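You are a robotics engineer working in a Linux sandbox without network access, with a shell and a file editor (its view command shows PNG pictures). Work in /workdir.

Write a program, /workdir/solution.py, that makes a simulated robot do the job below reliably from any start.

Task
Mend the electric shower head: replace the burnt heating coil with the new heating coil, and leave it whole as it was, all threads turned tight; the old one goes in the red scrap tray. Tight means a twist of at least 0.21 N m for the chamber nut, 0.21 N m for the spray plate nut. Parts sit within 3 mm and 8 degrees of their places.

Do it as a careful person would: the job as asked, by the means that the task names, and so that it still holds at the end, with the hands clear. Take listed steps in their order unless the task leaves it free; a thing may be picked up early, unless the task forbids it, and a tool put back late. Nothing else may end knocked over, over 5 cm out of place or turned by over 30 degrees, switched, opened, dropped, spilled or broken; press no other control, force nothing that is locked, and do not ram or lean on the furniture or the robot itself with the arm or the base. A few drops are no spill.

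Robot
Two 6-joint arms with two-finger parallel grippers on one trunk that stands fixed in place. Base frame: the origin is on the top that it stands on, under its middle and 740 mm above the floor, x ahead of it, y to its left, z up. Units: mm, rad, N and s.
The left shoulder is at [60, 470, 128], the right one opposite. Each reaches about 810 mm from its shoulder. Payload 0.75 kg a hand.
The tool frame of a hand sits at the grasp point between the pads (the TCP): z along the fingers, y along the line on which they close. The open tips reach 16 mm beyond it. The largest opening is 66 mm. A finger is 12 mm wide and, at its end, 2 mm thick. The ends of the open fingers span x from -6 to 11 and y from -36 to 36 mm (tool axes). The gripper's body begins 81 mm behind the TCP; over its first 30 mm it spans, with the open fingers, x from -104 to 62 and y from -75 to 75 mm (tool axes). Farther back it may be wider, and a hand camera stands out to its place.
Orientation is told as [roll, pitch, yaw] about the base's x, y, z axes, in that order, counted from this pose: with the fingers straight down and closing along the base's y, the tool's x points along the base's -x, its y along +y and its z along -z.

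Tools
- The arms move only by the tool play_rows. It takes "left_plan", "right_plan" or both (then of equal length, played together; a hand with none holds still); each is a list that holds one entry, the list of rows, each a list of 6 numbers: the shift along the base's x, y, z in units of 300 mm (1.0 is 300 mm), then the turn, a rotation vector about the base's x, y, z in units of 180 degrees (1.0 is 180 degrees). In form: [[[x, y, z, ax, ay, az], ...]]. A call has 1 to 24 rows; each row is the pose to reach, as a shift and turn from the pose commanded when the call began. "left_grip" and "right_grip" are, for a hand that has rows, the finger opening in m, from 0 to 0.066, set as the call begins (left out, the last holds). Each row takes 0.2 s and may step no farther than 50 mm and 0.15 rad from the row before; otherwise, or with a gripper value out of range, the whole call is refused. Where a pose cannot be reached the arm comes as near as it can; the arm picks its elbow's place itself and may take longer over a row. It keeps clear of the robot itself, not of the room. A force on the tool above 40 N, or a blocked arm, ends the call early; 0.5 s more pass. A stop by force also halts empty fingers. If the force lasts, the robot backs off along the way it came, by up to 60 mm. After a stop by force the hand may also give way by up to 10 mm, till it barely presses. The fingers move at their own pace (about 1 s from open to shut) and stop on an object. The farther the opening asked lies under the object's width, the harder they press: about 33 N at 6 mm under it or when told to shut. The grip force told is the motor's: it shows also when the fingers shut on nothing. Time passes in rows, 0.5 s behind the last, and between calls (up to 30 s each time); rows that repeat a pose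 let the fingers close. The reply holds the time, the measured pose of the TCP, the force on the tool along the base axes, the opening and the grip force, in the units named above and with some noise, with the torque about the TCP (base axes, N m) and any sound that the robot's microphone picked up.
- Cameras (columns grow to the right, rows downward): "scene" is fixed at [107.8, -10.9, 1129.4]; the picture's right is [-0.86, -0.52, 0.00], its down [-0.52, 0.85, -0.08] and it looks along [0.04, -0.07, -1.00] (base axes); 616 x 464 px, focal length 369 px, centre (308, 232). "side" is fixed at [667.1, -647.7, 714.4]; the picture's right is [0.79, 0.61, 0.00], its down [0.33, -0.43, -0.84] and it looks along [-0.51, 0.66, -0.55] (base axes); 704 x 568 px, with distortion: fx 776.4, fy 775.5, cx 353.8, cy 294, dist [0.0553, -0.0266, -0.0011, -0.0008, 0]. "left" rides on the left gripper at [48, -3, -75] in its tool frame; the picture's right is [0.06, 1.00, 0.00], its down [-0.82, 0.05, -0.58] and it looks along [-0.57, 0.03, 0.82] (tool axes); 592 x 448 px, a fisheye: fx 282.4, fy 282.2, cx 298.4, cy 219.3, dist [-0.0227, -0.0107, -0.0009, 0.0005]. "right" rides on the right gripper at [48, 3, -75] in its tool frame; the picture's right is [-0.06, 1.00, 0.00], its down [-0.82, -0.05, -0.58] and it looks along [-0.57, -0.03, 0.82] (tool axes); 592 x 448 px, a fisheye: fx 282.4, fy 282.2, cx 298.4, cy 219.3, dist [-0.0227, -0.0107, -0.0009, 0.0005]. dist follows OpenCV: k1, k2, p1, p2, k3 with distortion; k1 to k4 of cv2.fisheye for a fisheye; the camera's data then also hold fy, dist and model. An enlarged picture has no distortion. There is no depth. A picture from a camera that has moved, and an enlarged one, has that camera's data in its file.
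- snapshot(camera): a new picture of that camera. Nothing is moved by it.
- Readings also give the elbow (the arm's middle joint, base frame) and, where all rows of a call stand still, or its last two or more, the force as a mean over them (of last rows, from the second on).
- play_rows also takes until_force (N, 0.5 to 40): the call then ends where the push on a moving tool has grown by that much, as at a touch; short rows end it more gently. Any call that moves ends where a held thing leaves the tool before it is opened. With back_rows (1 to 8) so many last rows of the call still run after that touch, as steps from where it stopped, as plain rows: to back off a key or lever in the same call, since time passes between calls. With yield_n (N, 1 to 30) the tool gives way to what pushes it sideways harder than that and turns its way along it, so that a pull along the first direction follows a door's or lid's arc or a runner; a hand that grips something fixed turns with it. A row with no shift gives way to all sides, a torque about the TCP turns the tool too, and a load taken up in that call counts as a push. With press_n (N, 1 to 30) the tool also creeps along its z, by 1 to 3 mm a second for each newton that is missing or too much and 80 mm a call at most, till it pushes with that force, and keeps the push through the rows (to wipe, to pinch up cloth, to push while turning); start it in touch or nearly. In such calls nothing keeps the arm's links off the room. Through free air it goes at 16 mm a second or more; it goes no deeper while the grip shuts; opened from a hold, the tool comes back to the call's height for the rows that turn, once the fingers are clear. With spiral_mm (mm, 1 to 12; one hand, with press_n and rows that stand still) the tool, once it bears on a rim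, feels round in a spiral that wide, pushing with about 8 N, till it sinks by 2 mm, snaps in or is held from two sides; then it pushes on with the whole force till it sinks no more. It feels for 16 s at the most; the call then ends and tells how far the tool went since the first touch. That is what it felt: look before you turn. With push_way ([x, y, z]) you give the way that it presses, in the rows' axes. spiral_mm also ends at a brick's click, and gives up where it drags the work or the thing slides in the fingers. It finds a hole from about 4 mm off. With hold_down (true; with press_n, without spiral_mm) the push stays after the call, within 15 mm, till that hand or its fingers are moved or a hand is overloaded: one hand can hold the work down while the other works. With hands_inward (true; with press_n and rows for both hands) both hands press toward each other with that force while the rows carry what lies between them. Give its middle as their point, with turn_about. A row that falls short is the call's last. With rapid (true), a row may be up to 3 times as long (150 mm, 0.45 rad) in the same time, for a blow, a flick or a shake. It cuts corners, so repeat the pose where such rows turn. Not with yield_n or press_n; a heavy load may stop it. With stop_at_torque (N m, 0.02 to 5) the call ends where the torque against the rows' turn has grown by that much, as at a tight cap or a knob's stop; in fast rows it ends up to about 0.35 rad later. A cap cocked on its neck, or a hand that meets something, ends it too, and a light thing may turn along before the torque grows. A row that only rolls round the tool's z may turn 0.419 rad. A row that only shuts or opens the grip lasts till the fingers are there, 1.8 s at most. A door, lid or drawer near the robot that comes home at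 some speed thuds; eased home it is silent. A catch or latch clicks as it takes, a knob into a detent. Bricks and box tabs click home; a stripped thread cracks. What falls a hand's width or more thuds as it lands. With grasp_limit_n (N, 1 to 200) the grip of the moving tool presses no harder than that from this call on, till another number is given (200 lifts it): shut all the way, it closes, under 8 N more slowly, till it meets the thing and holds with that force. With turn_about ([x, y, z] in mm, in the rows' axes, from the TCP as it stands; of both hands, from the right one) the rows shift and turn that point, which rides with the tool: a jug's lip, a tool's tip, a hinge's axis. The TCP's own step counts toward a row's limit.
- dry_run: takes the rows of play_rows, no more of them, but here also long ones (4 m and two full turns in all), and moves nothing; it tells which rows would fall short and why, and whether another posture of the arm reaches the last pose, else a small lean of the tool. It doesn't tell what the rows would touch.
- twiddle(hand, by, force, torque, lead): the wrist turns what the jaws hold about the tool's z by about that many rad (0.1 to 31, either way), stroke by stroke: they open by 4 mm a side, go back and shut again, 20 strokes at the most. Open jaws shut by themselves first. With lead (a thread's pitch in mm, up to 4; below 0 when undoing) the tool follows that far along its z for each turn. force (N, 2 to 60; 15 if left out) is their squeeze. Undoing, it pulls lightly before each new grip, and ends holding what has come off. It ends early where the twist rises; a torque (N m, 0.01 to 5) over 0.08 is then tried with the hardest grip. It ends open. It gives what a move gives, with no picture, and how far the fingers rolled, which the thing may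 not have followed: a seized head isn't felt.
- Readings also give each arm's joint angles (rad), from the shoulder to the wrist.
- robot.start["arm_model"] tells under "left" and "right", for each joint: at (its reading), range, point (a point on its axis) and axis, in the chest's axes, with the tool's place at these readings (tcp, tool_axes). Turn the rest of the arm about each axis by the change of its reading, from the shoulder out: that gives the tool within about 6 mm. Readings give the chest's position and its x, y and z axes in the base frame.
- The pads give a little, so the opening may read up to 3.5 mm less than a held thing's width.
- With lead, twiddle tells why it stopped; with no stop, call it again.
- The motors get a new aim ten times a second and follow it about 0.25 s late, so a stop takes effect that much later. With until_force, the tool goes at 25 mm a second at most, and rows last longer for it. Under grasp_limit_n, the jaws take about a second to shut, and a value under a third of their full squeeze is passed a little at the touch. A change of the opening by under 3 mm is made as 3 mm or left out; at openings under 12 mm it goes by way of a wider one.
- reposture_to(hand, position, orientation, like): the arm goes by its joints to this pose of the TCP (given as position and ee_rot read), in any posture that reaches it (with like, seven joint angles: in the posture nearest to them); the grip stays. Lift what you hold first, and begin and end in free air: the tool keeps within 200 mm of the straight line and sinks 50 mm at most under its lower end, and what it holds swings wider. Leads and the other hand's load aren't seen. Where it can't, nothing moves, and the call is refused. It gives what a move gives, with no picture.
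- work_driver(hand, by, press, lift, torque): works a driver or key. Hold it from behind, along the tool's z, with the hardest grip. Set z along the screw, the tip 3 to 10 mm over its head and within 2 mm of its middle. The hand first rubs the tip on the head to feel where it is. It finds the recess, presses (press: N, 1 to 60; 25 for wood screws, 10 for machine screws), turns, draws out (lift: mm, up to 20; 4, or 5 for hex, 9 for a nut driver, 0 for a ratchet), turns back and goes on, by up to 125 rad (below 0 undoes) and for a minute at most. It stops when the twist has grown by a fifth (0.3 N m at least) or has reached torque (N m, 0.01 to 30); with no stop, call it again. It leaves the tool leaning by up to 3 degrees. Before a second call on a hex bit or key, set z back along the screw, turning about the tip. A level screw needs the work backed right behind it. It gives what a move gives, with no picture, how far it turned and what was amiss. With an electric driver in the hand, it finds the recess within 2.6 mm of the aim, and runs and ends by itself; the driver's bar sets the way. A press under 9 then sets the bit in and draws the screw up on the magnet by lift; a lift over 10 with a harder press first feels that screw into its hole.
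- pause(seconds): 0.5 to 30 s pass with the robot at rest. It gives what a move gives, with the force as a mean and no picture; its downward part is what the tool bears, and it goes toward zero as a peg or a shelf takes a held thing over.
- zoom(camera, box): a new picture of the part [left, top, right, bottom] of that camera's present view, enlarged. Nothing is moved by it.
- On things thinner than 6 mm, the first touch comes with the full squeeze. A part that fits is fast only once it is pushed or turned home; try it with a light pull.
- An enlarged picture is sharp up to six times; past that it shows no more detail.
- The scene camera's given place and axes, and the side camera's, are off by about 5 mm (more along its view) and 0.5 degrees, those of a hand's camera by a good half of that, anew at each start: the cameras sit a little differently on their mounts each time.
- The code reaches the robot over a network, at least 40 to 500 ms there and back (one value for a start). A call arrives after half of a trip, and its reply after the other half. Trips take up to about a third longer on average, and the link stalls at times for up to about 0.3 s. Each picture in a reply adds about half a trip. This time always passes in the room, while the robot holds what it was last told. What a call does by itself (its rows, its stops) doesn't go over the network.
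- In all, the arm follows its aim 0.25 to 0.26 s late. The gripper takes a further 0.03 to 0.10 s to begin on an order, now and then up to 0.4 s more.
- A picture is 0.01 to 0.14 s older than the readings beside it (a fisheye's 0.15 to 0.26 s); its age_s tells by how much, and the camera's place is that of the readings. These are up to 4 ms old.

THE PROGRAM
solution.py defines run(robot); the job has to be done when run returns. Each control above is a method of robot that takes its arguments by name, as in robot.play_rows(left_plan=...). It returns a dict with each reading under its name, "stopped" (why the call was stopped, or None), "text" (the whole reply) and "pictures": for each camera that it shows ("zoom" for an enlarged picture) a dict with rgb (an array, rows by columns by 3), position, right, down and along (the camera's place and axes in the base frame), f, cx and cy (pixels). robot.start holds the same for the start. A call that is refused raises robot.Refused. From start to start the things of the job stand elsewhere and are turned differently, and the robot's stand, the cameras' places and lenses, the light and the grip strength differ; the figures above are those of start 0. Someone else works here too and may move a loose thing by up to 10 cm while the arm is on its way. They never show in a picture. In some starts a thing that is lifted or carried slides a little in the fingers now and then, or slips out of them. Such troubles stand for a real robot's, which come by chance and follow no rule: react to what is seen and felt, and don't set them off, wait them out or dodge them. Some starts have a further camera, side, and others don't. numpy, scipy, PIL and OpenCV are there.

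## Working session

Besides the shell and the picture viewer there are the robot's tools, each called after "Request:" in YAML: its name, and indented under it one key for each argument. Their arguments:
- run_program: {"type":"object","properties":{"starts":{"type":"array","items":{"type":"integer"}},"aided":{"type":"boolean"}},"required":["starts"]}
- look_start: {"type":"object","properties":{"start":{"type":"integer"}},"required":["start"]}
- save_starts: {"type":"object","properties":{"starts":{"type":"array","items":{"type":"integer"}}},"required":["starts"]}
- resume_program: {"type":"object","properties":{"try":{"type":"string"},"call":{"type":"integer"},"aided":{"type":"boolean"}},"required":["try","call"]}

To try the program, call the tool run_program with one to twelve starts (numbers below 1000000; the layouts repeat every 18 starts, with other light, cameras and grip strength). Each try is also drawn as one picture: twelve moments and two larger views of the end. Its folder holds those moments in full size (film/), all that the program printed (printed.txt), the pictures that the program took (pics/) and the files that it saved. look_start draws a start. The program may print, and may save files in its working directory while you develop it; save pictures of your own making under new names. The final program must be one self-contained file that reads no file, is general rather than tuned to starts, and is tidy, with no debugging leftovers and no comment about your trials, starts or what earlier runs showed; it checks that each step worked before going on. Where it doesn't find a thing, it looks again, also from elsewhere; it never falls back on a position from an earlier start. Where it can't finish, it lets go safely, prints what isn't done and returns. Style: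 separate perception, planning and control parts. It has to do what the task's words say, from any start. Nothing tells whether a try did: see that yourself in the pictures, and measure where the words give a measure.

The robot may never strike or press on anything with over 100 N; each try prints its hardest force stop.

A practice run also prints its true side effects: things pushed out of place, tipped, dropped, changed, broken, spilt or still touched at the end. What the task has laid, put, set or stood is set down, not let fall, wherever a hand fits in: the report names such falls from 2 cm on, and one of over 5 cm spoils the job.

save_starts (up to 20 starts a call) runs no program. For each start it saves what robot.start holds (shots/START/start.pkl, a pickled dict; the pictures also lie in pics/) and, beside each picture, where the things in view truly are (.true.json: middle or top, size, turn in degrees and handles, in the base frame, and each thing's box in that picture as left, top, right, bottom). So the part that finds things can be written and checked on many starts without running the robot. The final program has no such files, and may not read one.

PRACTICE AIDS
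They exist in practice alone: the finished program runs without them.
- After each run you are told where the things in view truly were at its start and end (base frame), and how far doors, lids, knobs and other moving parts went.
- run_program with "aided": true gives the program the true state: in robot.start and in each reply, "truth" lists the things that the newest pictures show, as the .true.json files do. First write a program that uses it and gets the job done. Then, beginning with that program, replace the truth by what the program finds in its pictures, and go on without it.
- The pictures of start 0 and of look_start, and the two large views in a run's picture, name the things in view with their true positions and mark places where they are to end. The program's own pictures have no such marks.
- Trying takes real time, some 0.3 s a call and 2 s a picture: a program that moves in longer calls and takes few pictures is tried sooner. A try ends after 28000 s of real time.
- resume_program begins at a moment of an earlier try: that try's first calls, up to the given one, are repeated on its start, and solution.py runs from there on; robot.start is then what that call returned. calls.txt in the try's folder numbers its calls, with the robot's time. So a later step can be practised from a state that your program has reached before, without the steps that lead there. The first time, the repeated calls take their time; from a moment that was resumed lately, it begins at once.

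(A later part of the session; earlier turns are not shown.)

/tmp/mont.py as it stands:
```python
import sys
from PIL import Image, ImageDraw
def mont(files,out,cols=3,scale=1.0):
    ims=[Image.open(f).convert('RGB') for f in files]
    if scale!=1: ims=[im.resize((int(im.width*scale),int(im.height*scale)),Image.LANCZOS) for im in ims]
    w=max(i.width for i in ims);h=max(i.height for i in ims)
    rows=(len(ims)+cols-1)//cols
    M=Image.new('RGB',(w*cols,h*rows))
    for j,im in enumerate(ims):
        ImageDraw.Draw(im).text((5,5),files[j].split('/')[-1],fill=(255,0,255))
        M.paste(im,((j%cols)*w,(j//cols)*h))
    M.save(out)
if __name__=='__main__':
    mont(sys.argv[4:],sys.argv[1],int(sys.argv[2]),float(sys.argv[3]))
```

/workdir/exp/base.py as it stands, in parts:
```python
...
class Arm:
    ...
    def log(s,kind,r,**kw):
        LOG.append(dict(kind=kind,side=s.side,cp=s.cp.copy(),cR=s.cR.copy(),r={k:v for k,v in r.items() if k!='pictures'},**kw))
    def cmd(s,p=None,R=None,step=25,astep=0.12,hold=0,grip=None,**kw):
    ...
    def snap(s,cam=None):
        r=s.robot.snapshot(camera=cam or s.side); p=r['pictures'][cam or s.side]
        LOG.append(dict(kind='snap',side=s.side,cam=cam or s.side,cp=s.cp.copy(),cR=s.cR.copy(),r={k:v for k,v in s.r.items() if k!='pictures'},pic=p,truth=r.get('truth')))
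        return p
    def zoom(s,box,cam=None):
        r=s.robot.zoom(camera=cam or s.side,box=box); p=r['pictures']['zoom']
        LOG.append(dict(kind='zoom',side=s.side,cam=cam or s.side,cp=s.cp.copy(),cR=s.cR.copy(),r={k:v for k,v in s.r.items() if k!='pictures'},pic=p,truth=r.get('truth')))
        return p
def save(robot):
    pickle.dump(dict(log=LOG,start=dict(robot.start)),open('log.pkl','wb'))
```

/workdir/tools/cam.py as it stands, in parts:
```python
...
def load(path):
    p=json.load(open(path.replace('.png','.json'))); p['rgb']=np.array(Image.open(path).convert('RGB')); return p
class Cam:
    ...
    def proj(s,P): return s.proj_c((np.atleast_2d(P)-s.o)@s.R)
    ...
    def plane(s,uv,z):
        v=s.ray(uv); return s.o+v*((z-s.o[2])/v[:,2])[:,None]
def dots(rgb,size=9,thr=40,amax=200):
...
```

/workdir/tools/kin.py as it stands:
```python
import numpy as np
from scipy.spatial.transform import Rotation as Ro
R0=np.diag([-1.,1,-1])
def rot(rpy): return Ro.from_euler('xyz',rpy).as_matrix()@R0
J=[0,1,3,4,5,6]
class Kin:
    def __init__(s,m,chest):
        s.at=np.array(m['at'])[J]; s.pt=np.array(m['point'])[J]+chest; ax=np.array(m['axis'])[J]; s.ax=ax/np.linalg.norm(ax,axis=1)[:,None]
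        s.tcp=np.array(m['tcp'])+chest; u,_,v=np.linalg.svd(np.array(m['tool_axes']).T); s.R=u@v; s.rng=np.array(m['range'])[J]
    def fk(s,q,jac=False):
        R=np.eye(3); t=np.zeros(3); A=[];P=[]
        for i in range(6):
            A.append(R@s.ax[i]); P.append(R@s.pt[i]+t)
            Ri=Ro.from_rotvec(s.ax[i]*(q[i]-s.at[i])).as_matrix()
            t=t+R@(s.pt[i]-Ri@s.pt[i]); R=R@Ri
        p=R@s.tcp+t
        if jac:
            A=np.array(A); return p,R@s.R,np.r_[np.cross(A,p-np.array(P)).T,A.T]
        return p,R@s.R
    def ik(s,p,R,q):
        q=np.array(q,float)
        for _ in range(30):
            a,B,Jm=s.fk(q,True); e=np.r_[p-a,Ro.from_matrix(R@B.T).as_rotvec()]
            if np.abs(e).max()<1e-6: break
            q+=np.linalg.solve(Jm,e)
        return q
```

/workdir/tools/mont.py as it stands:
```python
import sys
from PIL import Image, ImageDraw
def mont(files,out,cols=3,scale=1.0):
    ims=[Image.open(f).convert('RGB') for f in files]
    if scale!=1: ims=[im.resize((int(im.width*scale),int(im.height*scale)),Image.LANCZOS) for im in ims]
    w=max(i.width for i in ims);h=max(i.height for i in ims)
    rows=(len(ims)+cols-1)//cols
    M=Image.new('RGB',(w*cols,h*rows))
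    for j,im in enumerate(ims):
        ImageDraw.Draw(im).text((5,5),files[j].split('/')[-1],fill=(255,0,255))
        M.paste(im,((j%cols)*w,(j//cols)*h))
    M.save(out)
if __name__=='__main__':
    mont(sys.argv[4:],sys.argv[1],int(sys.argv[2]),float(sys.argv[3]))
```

View /workdir/v/a.png

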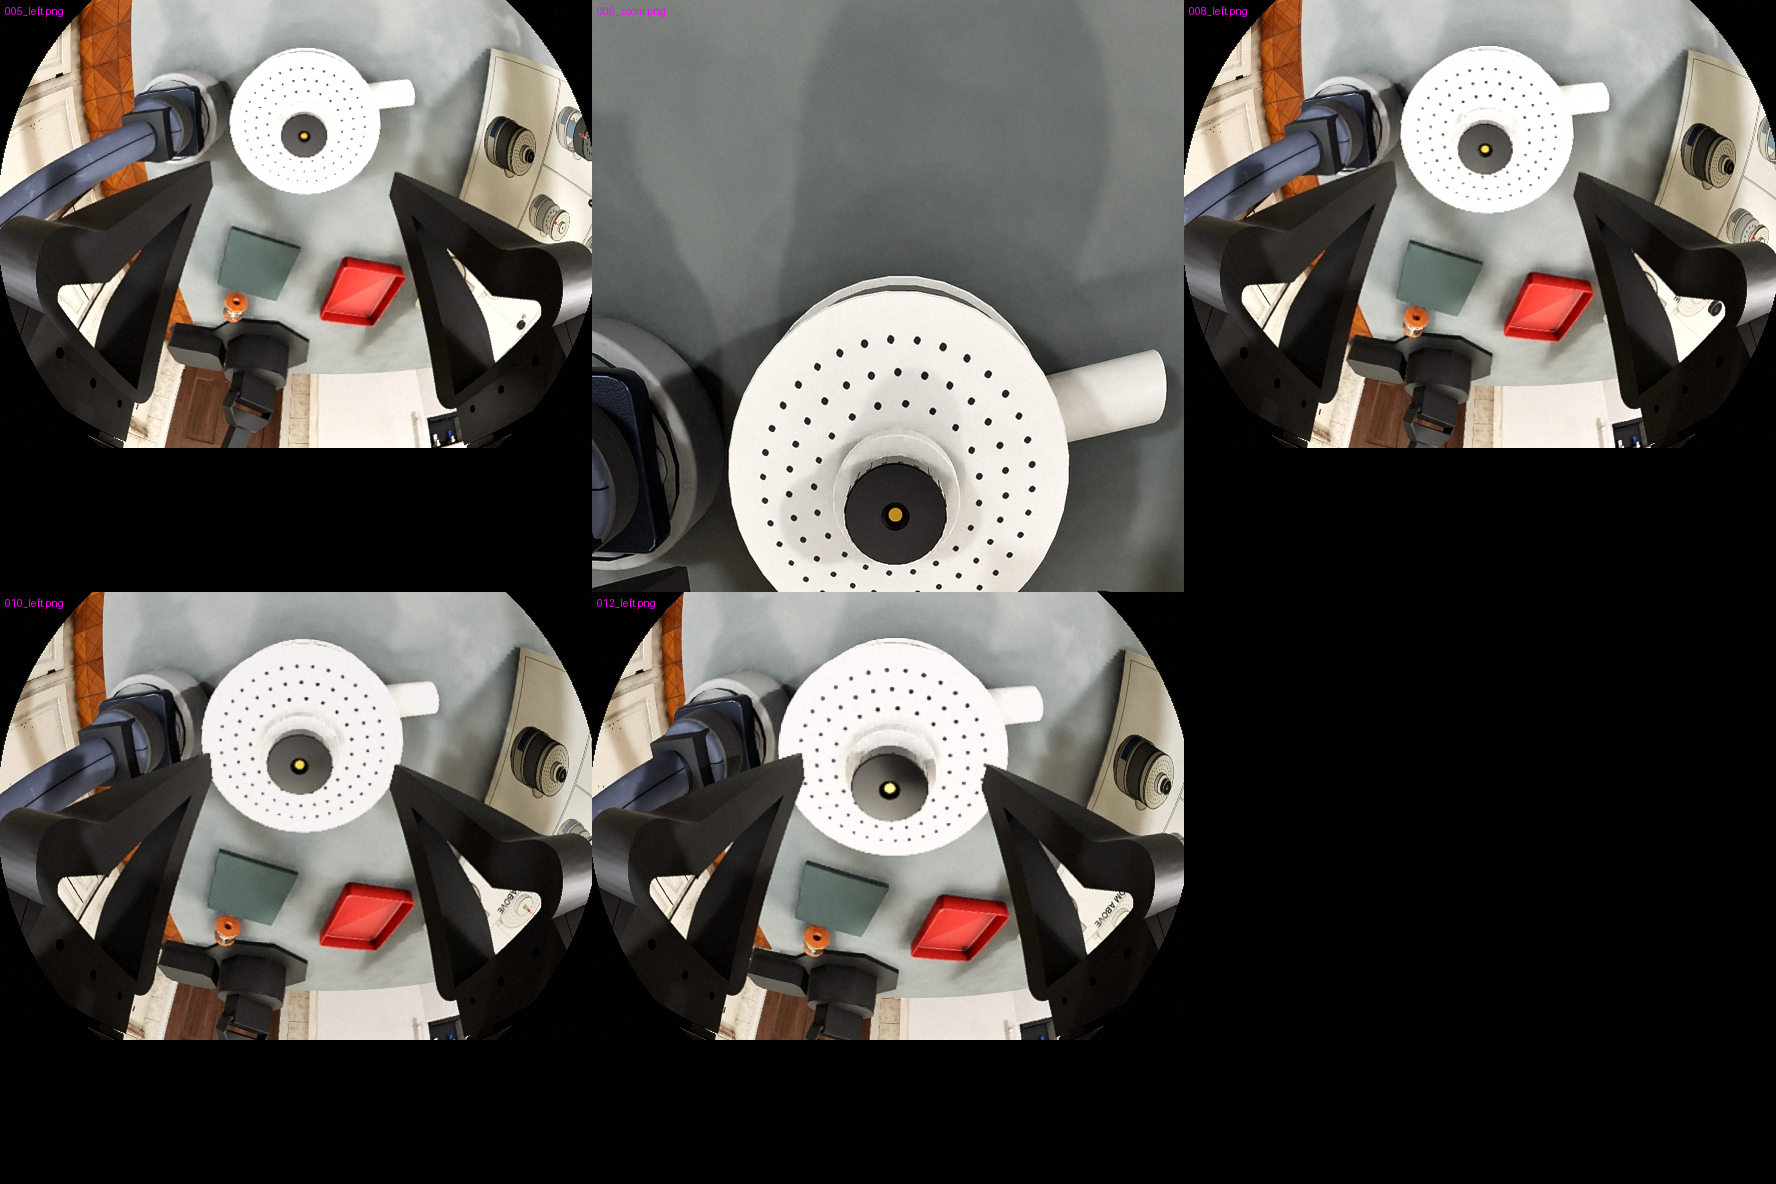

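```bash
cd /workdir; cat > /tmp/a.py <<'E'
import sys,pickle; sys.path.insert(0,'tools')
from kin import *
np.set_printoptions(suppress=True,linewidth=200)
for k,st in enumerate((2,)):
    D=pickle.load(open(f'runs/004_start{st}/log.pkl','rb'))
    K=Kin(D['start']['arm_model']['left'],np.array([0,0,128.]))
    Q=[];C=[];T=[];E=[]
    for e in D['log']:
        if e['kind']!='rows' or e['side']!='left': continue
        r=e['r']; q=np.array(r['left_joint angles'])[J]
        p,R,Jm=K.fk(q,True); E.append(p-r['left_position'])
        qm=K.ik(np.array(r['left_position']),rot(r['left_ee_rot']),q)
        qc=K.ik(e['cp'],e['cR'],q); Q.append(qm);C.append(qc)
        T.append(Jm.T@np.r_[np.array(r.get('left_mean force',r['left_force']))/1000,r['left_ft_torque']])
    Q=np.array(Q)[1:-2];C=np.array(C)[1:-2];T=np.array(T)[1:-2]; print(np.mean(E,0),np.std(E,0))
    f=lambda v,n=4:' '.join(f'{x:{n}.0f}' for x in v)
    for i in range(1,len(Q)):
        print(f'{i:2d} dc',f((C[i]-C[i-1])*1000),'| dq',f((Q[i]-Q[i-1])*1000),'| err',f((Q[i]-C[i])*1000,3),'| tau',f(T[i]*100))
E
python3 /tmp/a.py
```

```text
[ 0.08956737  0.02316133 -0.05062731] [0.27902584 0.23094167 0.29362829]
 1 dc    0   -6  110   -0 -104    0 | dq    0    0  106    0 -108   -1 | err   0   3   1  -0   1   0 | tau  -14 -134 -173    5  -58    2
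 2 dc    0    4   77   -0  -81    0 | dq    0   -1   83    0  -88    0 | err   0  -2   7   0  -6   0 | tau   -4 -155 -133    1  -10   -1
 3 dc   -0   -4  -77    0   81   -0 | dq    1    2  -57   -1   78    1 | err   1   4  27  -1 -10   1 | tau   -2  155  229    6   93   -0
 4 dc  -83   32  -51   -0   19  -83 | dq  -81   23  -54   -0   17  -83 | err   3  -6  24  -1 -11   1 | tau   -0  116  336    4  211   -1
 5 dc   68 -177  268    0  -91   68 | dq   64 -149  244   -1  -78   64 | err  -2  22  -0  -1   2  -4 | tau   -5  -32 -322   -0 -213   -0
 6 dc   21  226 -347    0  121   21 | dq   23  202 -333    1  114   23 | err   0  -2  14  -0  -6  -2 | tau  -24  137  351   -2  226    0
 7 dc   -7  -81  130    0  -49  593 | dq   -2  -55  116   -5  -42  593 | err   5  25   1  -6   1  -2 | tau   10  -55 -362   -1 -268    1
 8 dc    0   -0    0   -1   -0 -1200 | dq   -4   -2    3    8   -3 -1196 | err   1  23   4   3  -2   2 | tau   -4   16 -198   -5 -178    0
 9 dc   -0    0   -0    0    0  600 | dq   -0   -1    1   -3   -0  599 | err   0  22   4  -1  -3   0 | tau   22  -43 -273   20 -200   -0
10 dc   85    1   12 -200   -4   86 | dq   84   -0   11 -193   -4   80 | err  -0  21   2   6  -2  -6 | tau   35  -48 -332  -11 -243   -1
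11 dc -169   12  -19  398   22 -169 | dq -165   -6   -3  386   14 -161 | err   3   3  18  -6 -10   2 | tau   43  149  262  -19  134    2
12 dc   87  159 -260 -206  277   85 | dq   82  154 -262 -198  280   82 | err  -2  -2  17   2  -7  -0 | tau    3  108  291   10  217   -5
13 dc   -6 -282  442   14 -510   -5 | dq    1 -263  437    9 -511    1 | err   5  17  12  -4  -8   6 | tau    7  -30 -332    4 -228    3
14 dc    3  111 -175   -6  214    4 | dq   -0   90 -166   -0  212    0 | err   2  -3  21   3 -11   2 | tau   20   97  311   16  193   -0
15 dc   -4    1   -2   -0    1   -4 | dq   -5   -0   -1    1   -1   -5 | err   2  -5  23   4 -13   2 | tau   18   93  281   13  178   -2
16 dc   -4    1   -2   -0    1   -4 | dq   -3    4   -5   -0    1   -3 | err   3  -2  20   4 -12   3 | tau    9  118  326   11  194    2
17 dc   -4    1   -2   -0    1   -4 | dq   -4    0   -0   -0   -0   -4 | err   3  -3  22   4 -13   3 | tau    5   90  304    3  195    2
18 dc   -4    1   -2   -0    1   -4 | dq   -5    4   -5   -1    2   -7 | err   2  -1  19   3 -12   0 | tau    6   53  239    7  164    2
19 dc   -4    1   -2   -0    1   -4 | dq   -5   -1    0    1   -1   -4 | err   2  -3  21   4 -13   1 | tau   11  100  307    5  193   -5
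20 dc    4   -1    2    0   -1    4 | dq   -0    0   -1   -0    1   -0 | err  -2  -1  18   4 -12  -4 | tau    2   62  208    4  133   -0
21 dc    4   -1    2    0   -1    4 | dq    3    1   -3   -1    3    4 | err  -3   2  13   3  -8  -3 | tau  -14  113  318   -3  189   -0
22 dc    4   -1    2    0   -1    4 | dq    5   -0   -0    0    0    6 | err  -2   3  11   3  -7  -1 | tau   -2   85  268    4  165    5
23 dc    4   -1    2    0   -1    4 | dq    6    1   -1    0    0    5 | err  -1   5   8   3  -6  -1 | tau  -10   55  149   -2   88   -1
24 dc    4   -1    2    0   -1    4 | dq    1    1   -1    0    0    2 | err  -4   7   5   3  -4  -3 | tau  -12  -38  -86   -1  -51   -0
25 dc    4   -1    2    0   -1    4 | dq    6   -1    2    0   -1    5 | err  -2   7   4   3  -4  -2 | tau  -11  -44  -90    1  -50   -3
26 dc    4   -1    2    0   -1    4 | dq    4    2    0   -0    2    4 | err  -2  10   3   3  -2  -2 | tau    3  -81 -221    3 -129   -1
27 dc    4   -1    2    0   -1    4 | dq    4   -1    2    0   -1    4 | err  -2  10   3   3  -2  -2 | tau   -7  -50 -149   -2  -92   -2
28 dc    4   -1    2    0   -1    4 | dq    3   -0    0    0   -2    3 | err  -3  11   2   3  -4  -3 | tau   -0  -97 -228    4 -124    1
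29 dc   -4    1   -2   -0    1   -4 | dq   -0    1   -2   -0    3   -0 | err   1  11   2   3  -2   1 | tau   -2    8   -9   -1  -14   -2
30 dc   -4    1   -2   -0    1   -4 | dq   -2   -1    2    1   -2   -4 | err   3   9   6   4  -5   1 | tau   16  -29  -49   11  -26    1
31 dc   -4    1   -2   -0    1   -4 | dq   -4   -0    0   -0   -1   -4 | err   4   7   8   4  -6   2 | tau   11   55  118    6   60    1
32 dc   -4    1   -2   -0    1   -4 | dq   -6    1   -2   -1    1   -4 | err   2   7   8   3  -6   2 | tau   15   12   20   11   11    1
33 dc   -1   -8   12   -0   -4   -1 | dq   -0   -2    9    1   -2   -2 | err   2  12   5   3  -4  -0 | tau   -3  -66 -243    5 -151    5
34 dc   -1   -8   12   -0   -4   -1 | dq    0    1   13   -1   -5    0 | err   3  21   7   2  -4   1 | tau   11  -42 -320    5 -234    2
35 dc   -1   -8   12   -0   -4   -1 | dq   -0   -6    9   -0   -1   -0 | err   3  23   4   2  -2   1 | tau    7  -32 -345    9 -254    4
36 dc   -1   -8   12   -0   -4   -1 | dq   -0   -7   12   -0   -5   -0 | err   4  23   5   2  -3   2 | tau   12  -34 -343    9 -248    2
37 dc   -1   -7   11   -0   -4   -1 | dq   -0   -7    8   -0   -1   -0 | err   4  24   1   2   1   2 | tau   -0  -58 -353    4 -241   -2
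38 dc    1    7  -11    0    4    1 | dq   -1   -2    2    1   -2    0 | err   3  14  14   3  -5   2 | tau   13  102   34   11  -32    2
39 dc    1    8  -12    0    4    1 | dq    0    0   -6   -1    1    1 | err   2   7  20   2  -8   2 | tau    3  132  202    7   84    2
40 dc    1    8  -12    0    4    1 | dq   -1   -0   -8    1    1   -2 | err   0  -1  23   4 -12  -1 | tau   -2  119  275    4  149    4
41 dc    1    8  -12    0    4    1 | dq    1    2  -10    0    3    2 | err   1  -7  25   4 -13   1 | tau    5  116  324    4  192   -0
42 dc    1    8  -12    0    4    1 | dq    0    9  -14   -1    7    0 | err   0  -5  23   3 -11  -0 | tau   -1  104  326    2  202   -0
43 dc    1    8  -12    0    4    1 | dq   -0    7  -12   -0    5   -0 | err  -1  -6  24   3 -11  -1 | tau   -9  123  340   -3  206    2
44 dc    1    8  -12    0    4    1 | dq    0    9  -16    0    5    1 | err  -1  -4  20   3 -10  -1 | tau  -12  130  349   -4  209   -0
45 dc    1    8  -13    0    5    1 | dq   -1   11  -17   -0    5   -0 | err  -2  -1  16   3 -10  -2 | tau   14   91  321    7  208   -2
46 dc    1    8  -13    0    5    1 | dq    0    7   -9    0    2    0 | err  -3  -2  19   3 -12  -3 | tau  -13  132  350   -9  214   -1
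47 dc   -1   -8   13   -0   -5   -1 | dq    0   -0    0    0   -0    0 | err  -2   6   7   3  -8  -2 | tau   -2  -43  -50    1  -20   -3
48 dc   -1   -8   13   -0   -5   -1 | dq   -0    0    9   -0   -2   -0 | err  -1  15   3   3  -5  -1 | tau    4  -85 -259    5 -159    1
49 dc   -1   -8   12   -0   -4   -1 | dq   -0    0    9    1   -0   -0 | err  -1  22  -1   3  -1  -1 | tau    5  -73 -331   -3 -228   -3
50 dc   -1   -8   12   -0   -4   -1 | dq    1   -2   14   -1   -7    1 | err   0  28   1   2  -3   0 | tau   -4  -44 -355    1 -260    1
51 dc   -0    0   -7    0    7   -0 | dq   -1   -4    2    1   -0   -2 | err  -0  24  10   3 -11  -1 | tau   -0  -11 -295    2 -255    1
52 dc   -0    0   -7    0    7   -0 | dq   -0   -1   -0   -0    2   -0 | err  -1  23  16   3 -15  -2 | tau  -11   51 -186   -4 -202    1
53 dc   -0    0   -7    0    7   -0 | dq    1   -0   -2   -0    9    2 | err   0  23  21   3 -13   0 | tau    1  195  102    1  -36   -1
54 dc   -0    0   -7    0    7   -0 | dq    0   -1   -6   -0    9    0 | err   0  22  22   3 -11   1 | tau   -9  212  115   -0  -36    1
55 dc   -0    0   -7    0    7   -0 | dq   -0    0   -6   -1    8   -1 | err   0  22  23   2 -10  -1 | tau    6  217  111    8  -40    3
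56 dc    0   -0    7   -0   -7    0 | dq    0   -2    1    0   -2    1 | err   0  21  17   2  -4   0 | tau    5  134   26    3  -43   -2
57 dc    0   -0    7   -0   -7    0 | dq   -0   -1   -0    1   -4   -1 | err  -0  20  10   3  -2  -1 | tau   13   49 -115    7 -107    1
58 dc    0   -0    7   -0   -7    0 | dq    0   -1    2   -1   -8    1 | err   0  19   4   2  -2   0 | tau   -6  -37 -270   -3 -193   -3
59 dc    0   -0    7   -0   -7    0 | dq   -1    0   14    1  -11   -1 | err  -1  20  11   3  -7  -1 | tau    0  -61 -350    2 -246    1
60 dc    0   -0    7   -0   -7    0 | dq    0   -2    2    0   -4    0 | err  -1  18   7   3  -4  -1 | tau  -14  -66 -322   -5 -221    1
61 dc    0    0    7   -0   -7    0 | dq    0   -1    9    0   -9    0 | err  -0  17  10   3  -6  -0 | tau    6  -68 -332    6 -225    2
62 dc    0    0    7   -0   -7    0 | dq    0   -1    2    0   -3    0 | err  -0  17   4   3  -2  -0 | tau  -19  -75 -322   -8 -214   -1
63 dc    0    0    6   -0   -7    0 | dq    0    0    7    0   -8   -0 | err  -0  17   5   3  -3  -0 | tau   -9  -72 -317   -4 -214   -1
64 dc    0    0    6   -0   -7    0 | dq    0   -2    8    0   -8    0 | err   0  15   7   3  -5   0 | tau   -2  -75 -305   -1 -198   -3
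65 dc   -0   -0   -6    0    7   -0 | dq    0   -0    1    0   -0    0 | err   0  15  14   3 -12   0 | tau  -14  -11 -173   -9 -147    1
66 dc   -0   -0   -6    0    7   -0 | dq    1   -0   -0   -1    3    1 | err   1  15  20   2 -16   1 | tau    5   47 -150    4 -169   -0
67 dc   -0   -0   -7    0    7   -0 | dq   -1   -0   -1   -0    9   -1 | err   0  14  25   2 -14   0 | tau    5  166   88    2  -32    2
68 dc   -0   -0   -7    0    7   -0 | dq    0   -0  -10    0   10    0 | err   1  14  22   2 -10   1 | tau    0  180  150    3   13    4
```

```bash
cd /workdir; (cat exp/base.py; sed -n '/^class Cam/,/^def dots/p' tools/cam.py | head -n -1; cat <<'E'
import cv2
def run(robot):
  try:
    s=robot.start
    T={t['name']:t for t in s['truth']}
    c=np.array(T['spray plate nut']['centre'])
    arms={sd:Arm(robot,sd) for sd in ('left','right')}
    for side,sg in (('left',-1),('right',1)):
        A=arms[side]; A.cmd([A.cp[0],A.cp[1],330]); A.cmd([250,-sg*400,330],rot([0,0,sg*0.5]))
    for side,sg in (('left',-1),('right',1)):
        A=arms[side]
        sh=np.array([60,-sg*470.])
        u=c[:2]-sh; y0=np.arctan2(u[1],u[0]); u/=np.linalg.norm(u)
        def look():
            cam=Cam(A.snap()); uv=cam.proj(c-[0,0,20])[0]; d=np.linalg.norm(c-cam.o)
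            h=282*80/d+15
            if d>230:
                try: A.zoom([float(max(0,uv[0]-h)),float(max(0,uv[1]-h)),float(min(591,uv[0]+h)),float(min(447,uv[1]+h))])
                except robot.Refused as e: print(e)
        for back,side_,z,dy,tilt,lean in [(260,0,280,0,0,0),(260,120,200,.4,0,0),(260,-100,120,-.35,0,0),(200,0,120,0,0,0),(200,0,300,0,.3,0),(120,0,220,0,0,0),(40,0,220,0,0,0),(0,0,170,0,0,0),(0,0,170,0.8,0,0),(0,0,170,-0.8,0,0),(0,0,170,0,0.3,0),(20,0,170,0,-0.2,0),(0,0,170,0,0,0.3),(0,0,170,0,0,-0.15),(0,0,155,0,0,0),(60,0,230,0,0,0)]:
            p=np.r_[c[:2]-u*back+[side_,0],z]
            R=Ro.from_rotvec([0,lean*-1*-1,0]).as_matrix()@Ro.from_rotvec(np.r_[u[1],-u[0],0]*tilt).as_matrix()@rot([0,0,y0+sg*dy])
            A.cmd(p,R,hold=3); look()
        A.cmd([250,-sg*400,330],rot([0,0,sg*0.5]))
  finally: save(robot)
E
) > solution.py
```

```text
(no output)
```

Request:
run_program:
  starts: [2,5,9,10,12,16]
  aided: true

```text
start 2: the program ran to its end; ended at 97 s after 82 calls; force stops 0; side effects: none; picture: runs/005_start2/film.png
truly, at the start (base frame, mm): shower head body middle [157.0, 13.0, 64.0], turned -75.0 degrees; spreader bowl middle [135.0, 7.0, 74.0], turned -75.0 degrees; spray plate middle [135.0, 7.0, 103.0], turned -75.0 degrees; new heating coil middle [30.0, -317.0, 17.0], turned 170.0 degrees; spray plate nut middle [135.0, 7.0, 123.0], turned -75.0 degrees; scrap tray top [234.0, -273.0, 4.0], turned -101.0 degrees; red scrap tray middle [234.0, -273.0, 13.0], turned -101.0 degrees; shower head leaflet middle [442.0, -99.0, 133.0], turned -91.0 degrees; spare coil board middle [71.0, -230.0, 5.0], turned -108.0 degrees
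truly, at the end (base frame, mm): shower head body middle [157.0, 13.0, 64.0], turned -75.0 degrees; spreader bowl middle [135.0, 7.0, 74.0], turned -75.0 degrees; spray plate middle [135.0, 7.0, 103.0], turned -75.0 degrees; new heating coil middle [30.0, -317.0, 17.0], turned 170.0 degrees; spray plate nut middle [135.0, 7.0, 123.0], turned -75.0 degrees; scrap tray top [234.0, -273.0, 4.0], turned -101.0 degrees; red scrap tray middle [234.0, -273.0, 13.0], turned -101.0 degrees; spare coil board middle [71.0, -230.0, 5.0], turned -108.0 degrees; shower head leaflet middle [442.0, -99.0, 133.0], turned -91.0 degrees

start 5: the program ran to its end; ended at 102 s after 82 calls; force stops 0; side effects: none; picture: runs/005_start5/film.png
truly, at the start (base frame, mm): shower head body middle [160.0, -22.0, 64.0], turned -91.0 degrees; spreader bowl middle [137.0, -22.0, 74.0], turned -91.0 degrees; spray plate middle [137.0, -22.0, 103.0], turned -91.0 degrees; new heating coil middle [11.0, -281.0, 29.0], turned 168.0 degrees; spray plate nut middle [137.0, -22.0, 123.0], turned -91.0 degrees; scrap tray top [202.0, -253.0, 4.0], turned -85.0 degrees; red scrap tray middle [202.0, -253.0, 13.0], turned -85.0 degrees
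truly, at the end (base frame, mm): shower head body middle [160.0, -22.0, 64.0], turned -91.0 degrees; spreader bowl middle [137.0, -22.0, 74.0], turned -91.0 degrees; spray plate middle [137.0, -22.0, 103.0], turned -91.0 degrees; new heating coil middle [11.0, -281.0, 29.0], turned 168.0 degrees; spray plate nut middle [137.0, -22.0, 123.0], turned -91.0 degrees; scrap tray top [202.0, -253.0, 4.0], turned -85.0 degrees; red scrap tray middle [202.0, -253.0, 13.0], turned -85.0 degrees; spare coil board middle [51.0, -231.0, 5.0], turned -98.0 degrees

start 9: the program ran to its end; ended at 136 s after 82 calls; force stops 0; side effects: none; picture: runs/005_start9/film.png
truly, at the start (base frame, mm): shower head body middle [189.0, 14.0, 64.0], turned -58.0 degrees; spreader bowl middle [170.0, 2.0, 74.0], turned -58.0 degrees; spray plate middle [170.0, 2.0, 103.0], turned -58.0 degrees; new heating coil middle [82.0, -212.0, 29.0], turned -77.0 degrees; spray plate nut middle [170.0, 2.0, 123.0], turned -58.0 degrees; scrap tray top [226.0, -216.0, 4.0], turned -118.0 degrees; red scrap tray middle [226.0, -216.0, 13.0], turned -118.0 degrees; shower head leaflet middle [452.0, 87.0, 133.0], turned -79.0 degrees
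truly, at the end (base frame, mm): shower head body middle [189.0, 14.0, 64.0], turned -58.0 degrees; spreader bowl middle [170.0, 2.0, 74.0], turned -58.0 degrees; spray plate middle [170.0, 2.0, 103.0], turned -58.0 degrees; new heating coil middle [82.0, -212.0, 29.0], turned -77.0 degrees; spray plate nut middle [170.0, 2.0, 123.0], turned -58.0 degrees; scrap tray top [226.0, -216.0, 4.0], turned -118.0 degrees; red scrap tray middle [226.0, -216.0, 13.0], turned -118.0 degrees; spare coil board middle [43.0, -208.0, 5.0], turned -72.0 degrees; shower head leaflet middle [452.0, 87.0, 133.0], turned -79.0 degrees

start 10: the program ran to its end; ended at 106 s after 82 calls; force stops 0; side effects: none; picture: runs/005_start10/film.png
truly, at the start (base frame, mm): shower head body middle [176.0, 40.0, 64.0], turned -64.0 degrees; spreader bowl middle [155.0, 30.0, 74.0], turned -64.0 degrees; spray plate middle [155.0, 30.0, 103.0], turned -64.0 degrees; new heating coil middle [41.0, -314.0, 29.0], turned 28.0 degrees; spray plate nut middle [155.0, 30.0, 123.0], turned -64.0 degrees; scrap tray top [215.0, -277.0, 4.0], turned -86.0 degrees; red scrap tray middle [215.0, -277.0, 13.0], turned -86.0 degrees; spare coil board middle [41.0, -261.0, 5.0], turned -101.0 degrees
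truly, at the end (base frame, mm): shower head body middle [176.0, 40.0, 64.0], turned -64.0 degrees; spreader bowl middle [155.0, 30.0, 74.0], turned -64.0 degrees; spray plate middle [155.0, 30.0, 103.0], turned -64.0 degrees; new heating coil middle [41.0, -314.0, 29.0], turned 28.0 degrees; spray plate nut middle [155.0, 30.0, 123.0], turned -64.0 degrees; scrap tray top [215.0, -277.0, 4.0], turned -86.0 degrees; red scrap tray middle [215.0, -277.0, 13.0], turned -86.0 degrees; spare coil board middle [41.0, -261.0, 5.0], turned -101.0 degrees; shower head leaflet middle [414.0, 60.0, 133.0], turned -93.0 degrees

start 12: the program ran to its end; ended at 98 s after 81 calls; force stops 0; side effects: none; picture: runs/005_start12/film.png
truly, at the start (base frame, mm): shower head body middle [193.0, 19.0, 64.0], turned -124.0 degrees; spreader bowl middle [174.0, 32.0, 74.0], turned -124.0 degrees; spray plate middle [174.0, 32.0, 103.0], turned -124.0 degrees; new heating coil middle [20.0, -262.0, 29.0], turned 94.0 degrees; spray plate nut middle [174.0, 32.0, 123.0], turned -124.0 degrees; scrap tray top [266.0, -220.0, 4.0], turned -74.0 degrees; shower head leaflet middle [449.0, 46.0, 133.0], turned -91.0 degrees; red scrap tray middle [266.0, -220.0, 13.0], turned -74.0 degrees; spare coil board middle [13.0, -197.0, 5.0], turned -110.0 degrees
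truly, at the end (base frame, mm): shower head body middle [221.0, 1.0, 64.0], turned -126.0 degrees; spreader bowl middle [202.0, 14.0, 74.0], turned -126.0 degrees; spray plate middle [202.0, 14.0, 103.0], turned -126.0 degrees; new heating coil middle [20.0, -262.0, 29.0], turned 94.0 degrees; spray plate nut middle [202.0, 14.0, 123.0], turned -126.0 degrees; scrap tray top [266.0, -220.0, 4.0], turned -74.0 degrees; red scrap tray middle [266.0, -220.0, 13.0], turned -74.0 degrees; spare coil board middle [13.0, -197.0, 5.0], turned -110.0 degrees; shower head leaflet middle [449.0, 46.0, 133.0], turned -91.0 degrees

start 16: the program ran to its end; ended at 118 s after 82 calls; force stops 0; side effects: none; picture: runs/005_start16/film.png
truly, at the start (base frame, mm): shower head body middle [161.0, 33.0, 64.0], turned -44.0 degrees; spreader bowl middle [145.0, 16.0, 74.0], turned -44.0 degrees; spray plate middle [145.0, 16.0, 103.0], turned -44.0 degrees; new heating coil middle [26.0, -224.0, 29.0], turned -92.0 degrees; spray plate nut middle [145.0, 16.0, 123.0], turned -44.0 degrees; scrap tray top [228.0, -221.0, 4.0], turned -95.0 degrees; red scrap tray middle [228.0, -221.0, 13.0], turned -95.0 degrees; shower head leaflet middle [434.0, -51.0, 133.0], turned -100.0 degrees; lantern post board middle [365.0, 490.0, -184.0], turned -90.0 degrees
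truly, at the end (base frame, mm): shower head body middle [161.0, 33.0, 64.0], turned -44.0 degrees; spreader bowl middle [145.0, 16.0, 74.0], turned -44.0 degrees; spray plate middle [145.0, 16.0, 103.0], turned -44.0 degrees; new heating coil middle [26.0, -224.0, 29.0], turned -92.0 degrees; spray plate nut middle [145.0, 16.0, 123.0], turned -44.0 degrees; scrap tray top [228.0, -221.0, 4.0], turned -95.0 degrees; red scrap tray middle [228.0, -221.0, 13.0], turned -95.0 degrees
```

```bash
cd /workdir; cat > /tmp/a.py <<'E'
import sys,pickle; sys.path.insert(0,'tools')
from plate import *
from kin import *
np.set_printoptions(suppress=True,linewidth=200)
out={}
def obs(c,ce,yaw):
    d=dots(c.rgb,9 if c.model else 17,25,400)
    P=c.plane(d,104)[:,:2]; keep=np.linalg.norm(P-ce,axis=1)<100; return d[keep]
for st in (2,5,9,10,12,16):
    D=pickle.load(open(f'runs/005_start{st}/log.pkl','rb'))
    last=None
    for i,e in enumerate(D['log']):
        tr=e.get('truth') or e['r'].get('truth')
        for t in tr or []:
            if t['name']=='spray plate' and t['centre']!=last:
                last=t['centre']; print(st,i,e['kind'],e['side'],e['r']['time_s'],e['r'][e['side']+'_position'],last)
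E
python3 /tmp/a.py; python3 tools/mont.py v/a.png 5 0.62 $(ls runs/005_start2/pics/*.png | sed -n '5,24p')
```

```text
2 0 rows left 0.9 [299.9, 470.2, 329.0] [135.0, 7.0, 103.0]
5 0 rows left 0.8 [299.6, 470.3, 329.2] [137.0, -22.0, 103.0]
9 0 rows left 1.2 [397.3, 470.5, 328.3] [170.0, 2.0, 103.0]
10 0 rows left 0.9 [299.2, 470.1, 328.9] [155.0, 30.0, 103.0]
12 0 rows left 0.8 [348.1, 56.2, 259.8] [174.0, 32.0, 103.0]
12 23 rows left 28.7 [174.8, 43.6, 125.2] [178.0, 27.0, 105.0]
12 25 rows left 31.4 [190.4, 38.6, 122.2] [188.0, 27.0, 103.0]
12 27 rows left 35.6 [195.1, 34.0, 122.4] [192.0, 29.0, 103.0]
12 29 rows left 38.5 [187.3, 33.3, 125.3] [194.0, 18.0, 103.0]
12 31 rows left 40.8 [182.2, 54.6, 124.8] [188.0, 47.0, 110.0]
12 33 rows left 42.8 [194.8, 31.5, 130.5] [196.0, 18.0, 103.0]
12 35 rows left 44.9 [184.0, 30.7, 126.8] [195.0, 18.0, 103.0]
12 39 rows left 48.7 [157.8, 91.3, 158.2] [202.0, 14.0, 103.0]
16 0 rows left 1.5 [395.7, 470.1, 327.8] [145.0, 16.0, 103.0]
```

View /workdir/v/a.png

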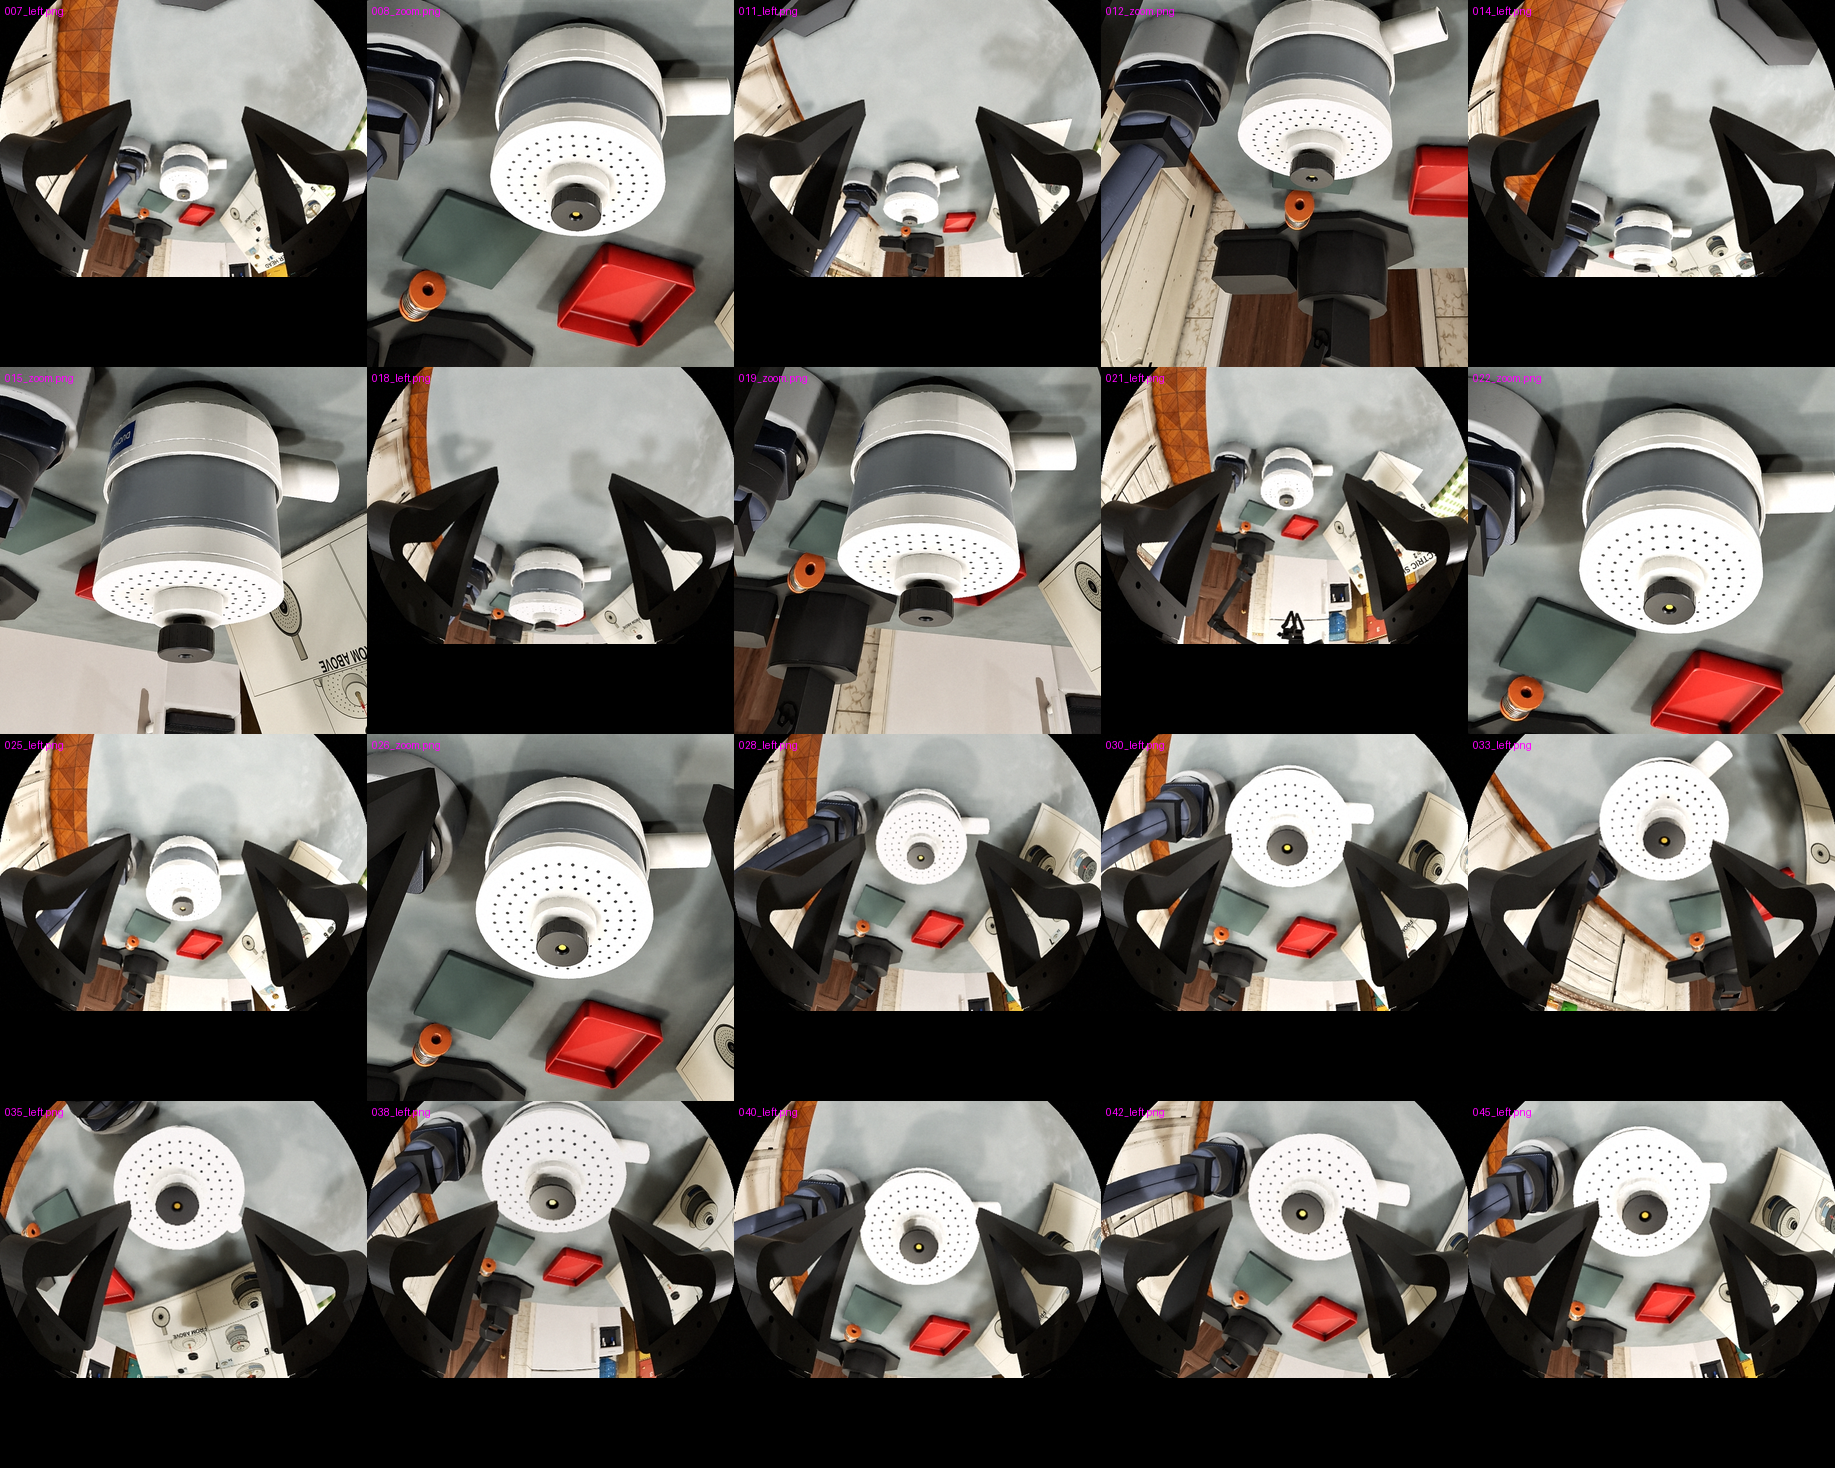

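```bash
cd /workdir; cat > /tmp/a.py <<'E'
import sys,pickle,numpy as np
D=pickle.load(open(f'runs/005_start12/log.pkl','rb'))
for e in D['log'][:4]:
    print(e['cp'],e['r']['stopped'],[l for l in e['r']['text'].split('\n') if not l.startswith(('left_','right_','chest')) or 'position' in l])
for st in (2,5,9,10,12,16):
  D=pickle.load(open(f'runs/005_start{st}/log.pkl','rb'))
  for e in D['log']:
    if e['kind']=='rows':
      x=[l for l in e['r']['text'].split('\n') if not l.startswith(('left_','right_','chest','time','left joints','right joints'))]
      if x: print(st,e['side'],e['cp'].round(),e['r'][e['side']+'_position'],x)
E
python3 /tmp/a.py
```

```text
[348.2  56.1 330. ] None ['time_s: 0.8', 'left_position: [348.1, 56.2, 259.8]', 'left hand out of reach, approached as far as the arm can: row 1 (row 1: the arm is stretched; short by 23.0 mm and 0.0 rad)', 'right_position: [272.6, -225.2, 325.5]', "left joints allow a turn about the tool's z of: [4.014, -2.094]", 'chest position: [0.1, 0.1, 128.0]']
[250. 400. 330.] None ['time_s: 4.4', 'left_position: [249.8, 401.3, 266.5]', 'right_position: [272.6, -225.2, 325.7]', "left joints allow a turn about the tool's z of: [2.793, -3.142]", 'chest position: [0.1, 0.1, 128.0]']
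[ 272.7 -225.2  330. ] None ['time_s: 5.2', 'left_position: [248.8, 401.7, 266.2]', 'right_position: [272.0, -225.8, 329.9]', "right joints allow a turn about the tool's z of: [2.094, -3.84]", 'chest position: [0.1, 0.1, 128.0]']
[ 250. -400.  330.] None ['time_s: 7.4', 'left_position: [248.5, 401.8, 265.9]', 'right_position: [251.4, -400.0, 332.6]', "right joints allow a turn about the tool's z of: [3.142, -2.793]", 'chest position: [0.1, 0.1, 128.0]']
12 left [348.  56. 330.] [348.1, 56.2, 259.8] ['left hand out of reach, approached as far as the arm can: row 1 (row 1: the arm is stretched; short by 23.0 mm and 0.0 rad)']
```

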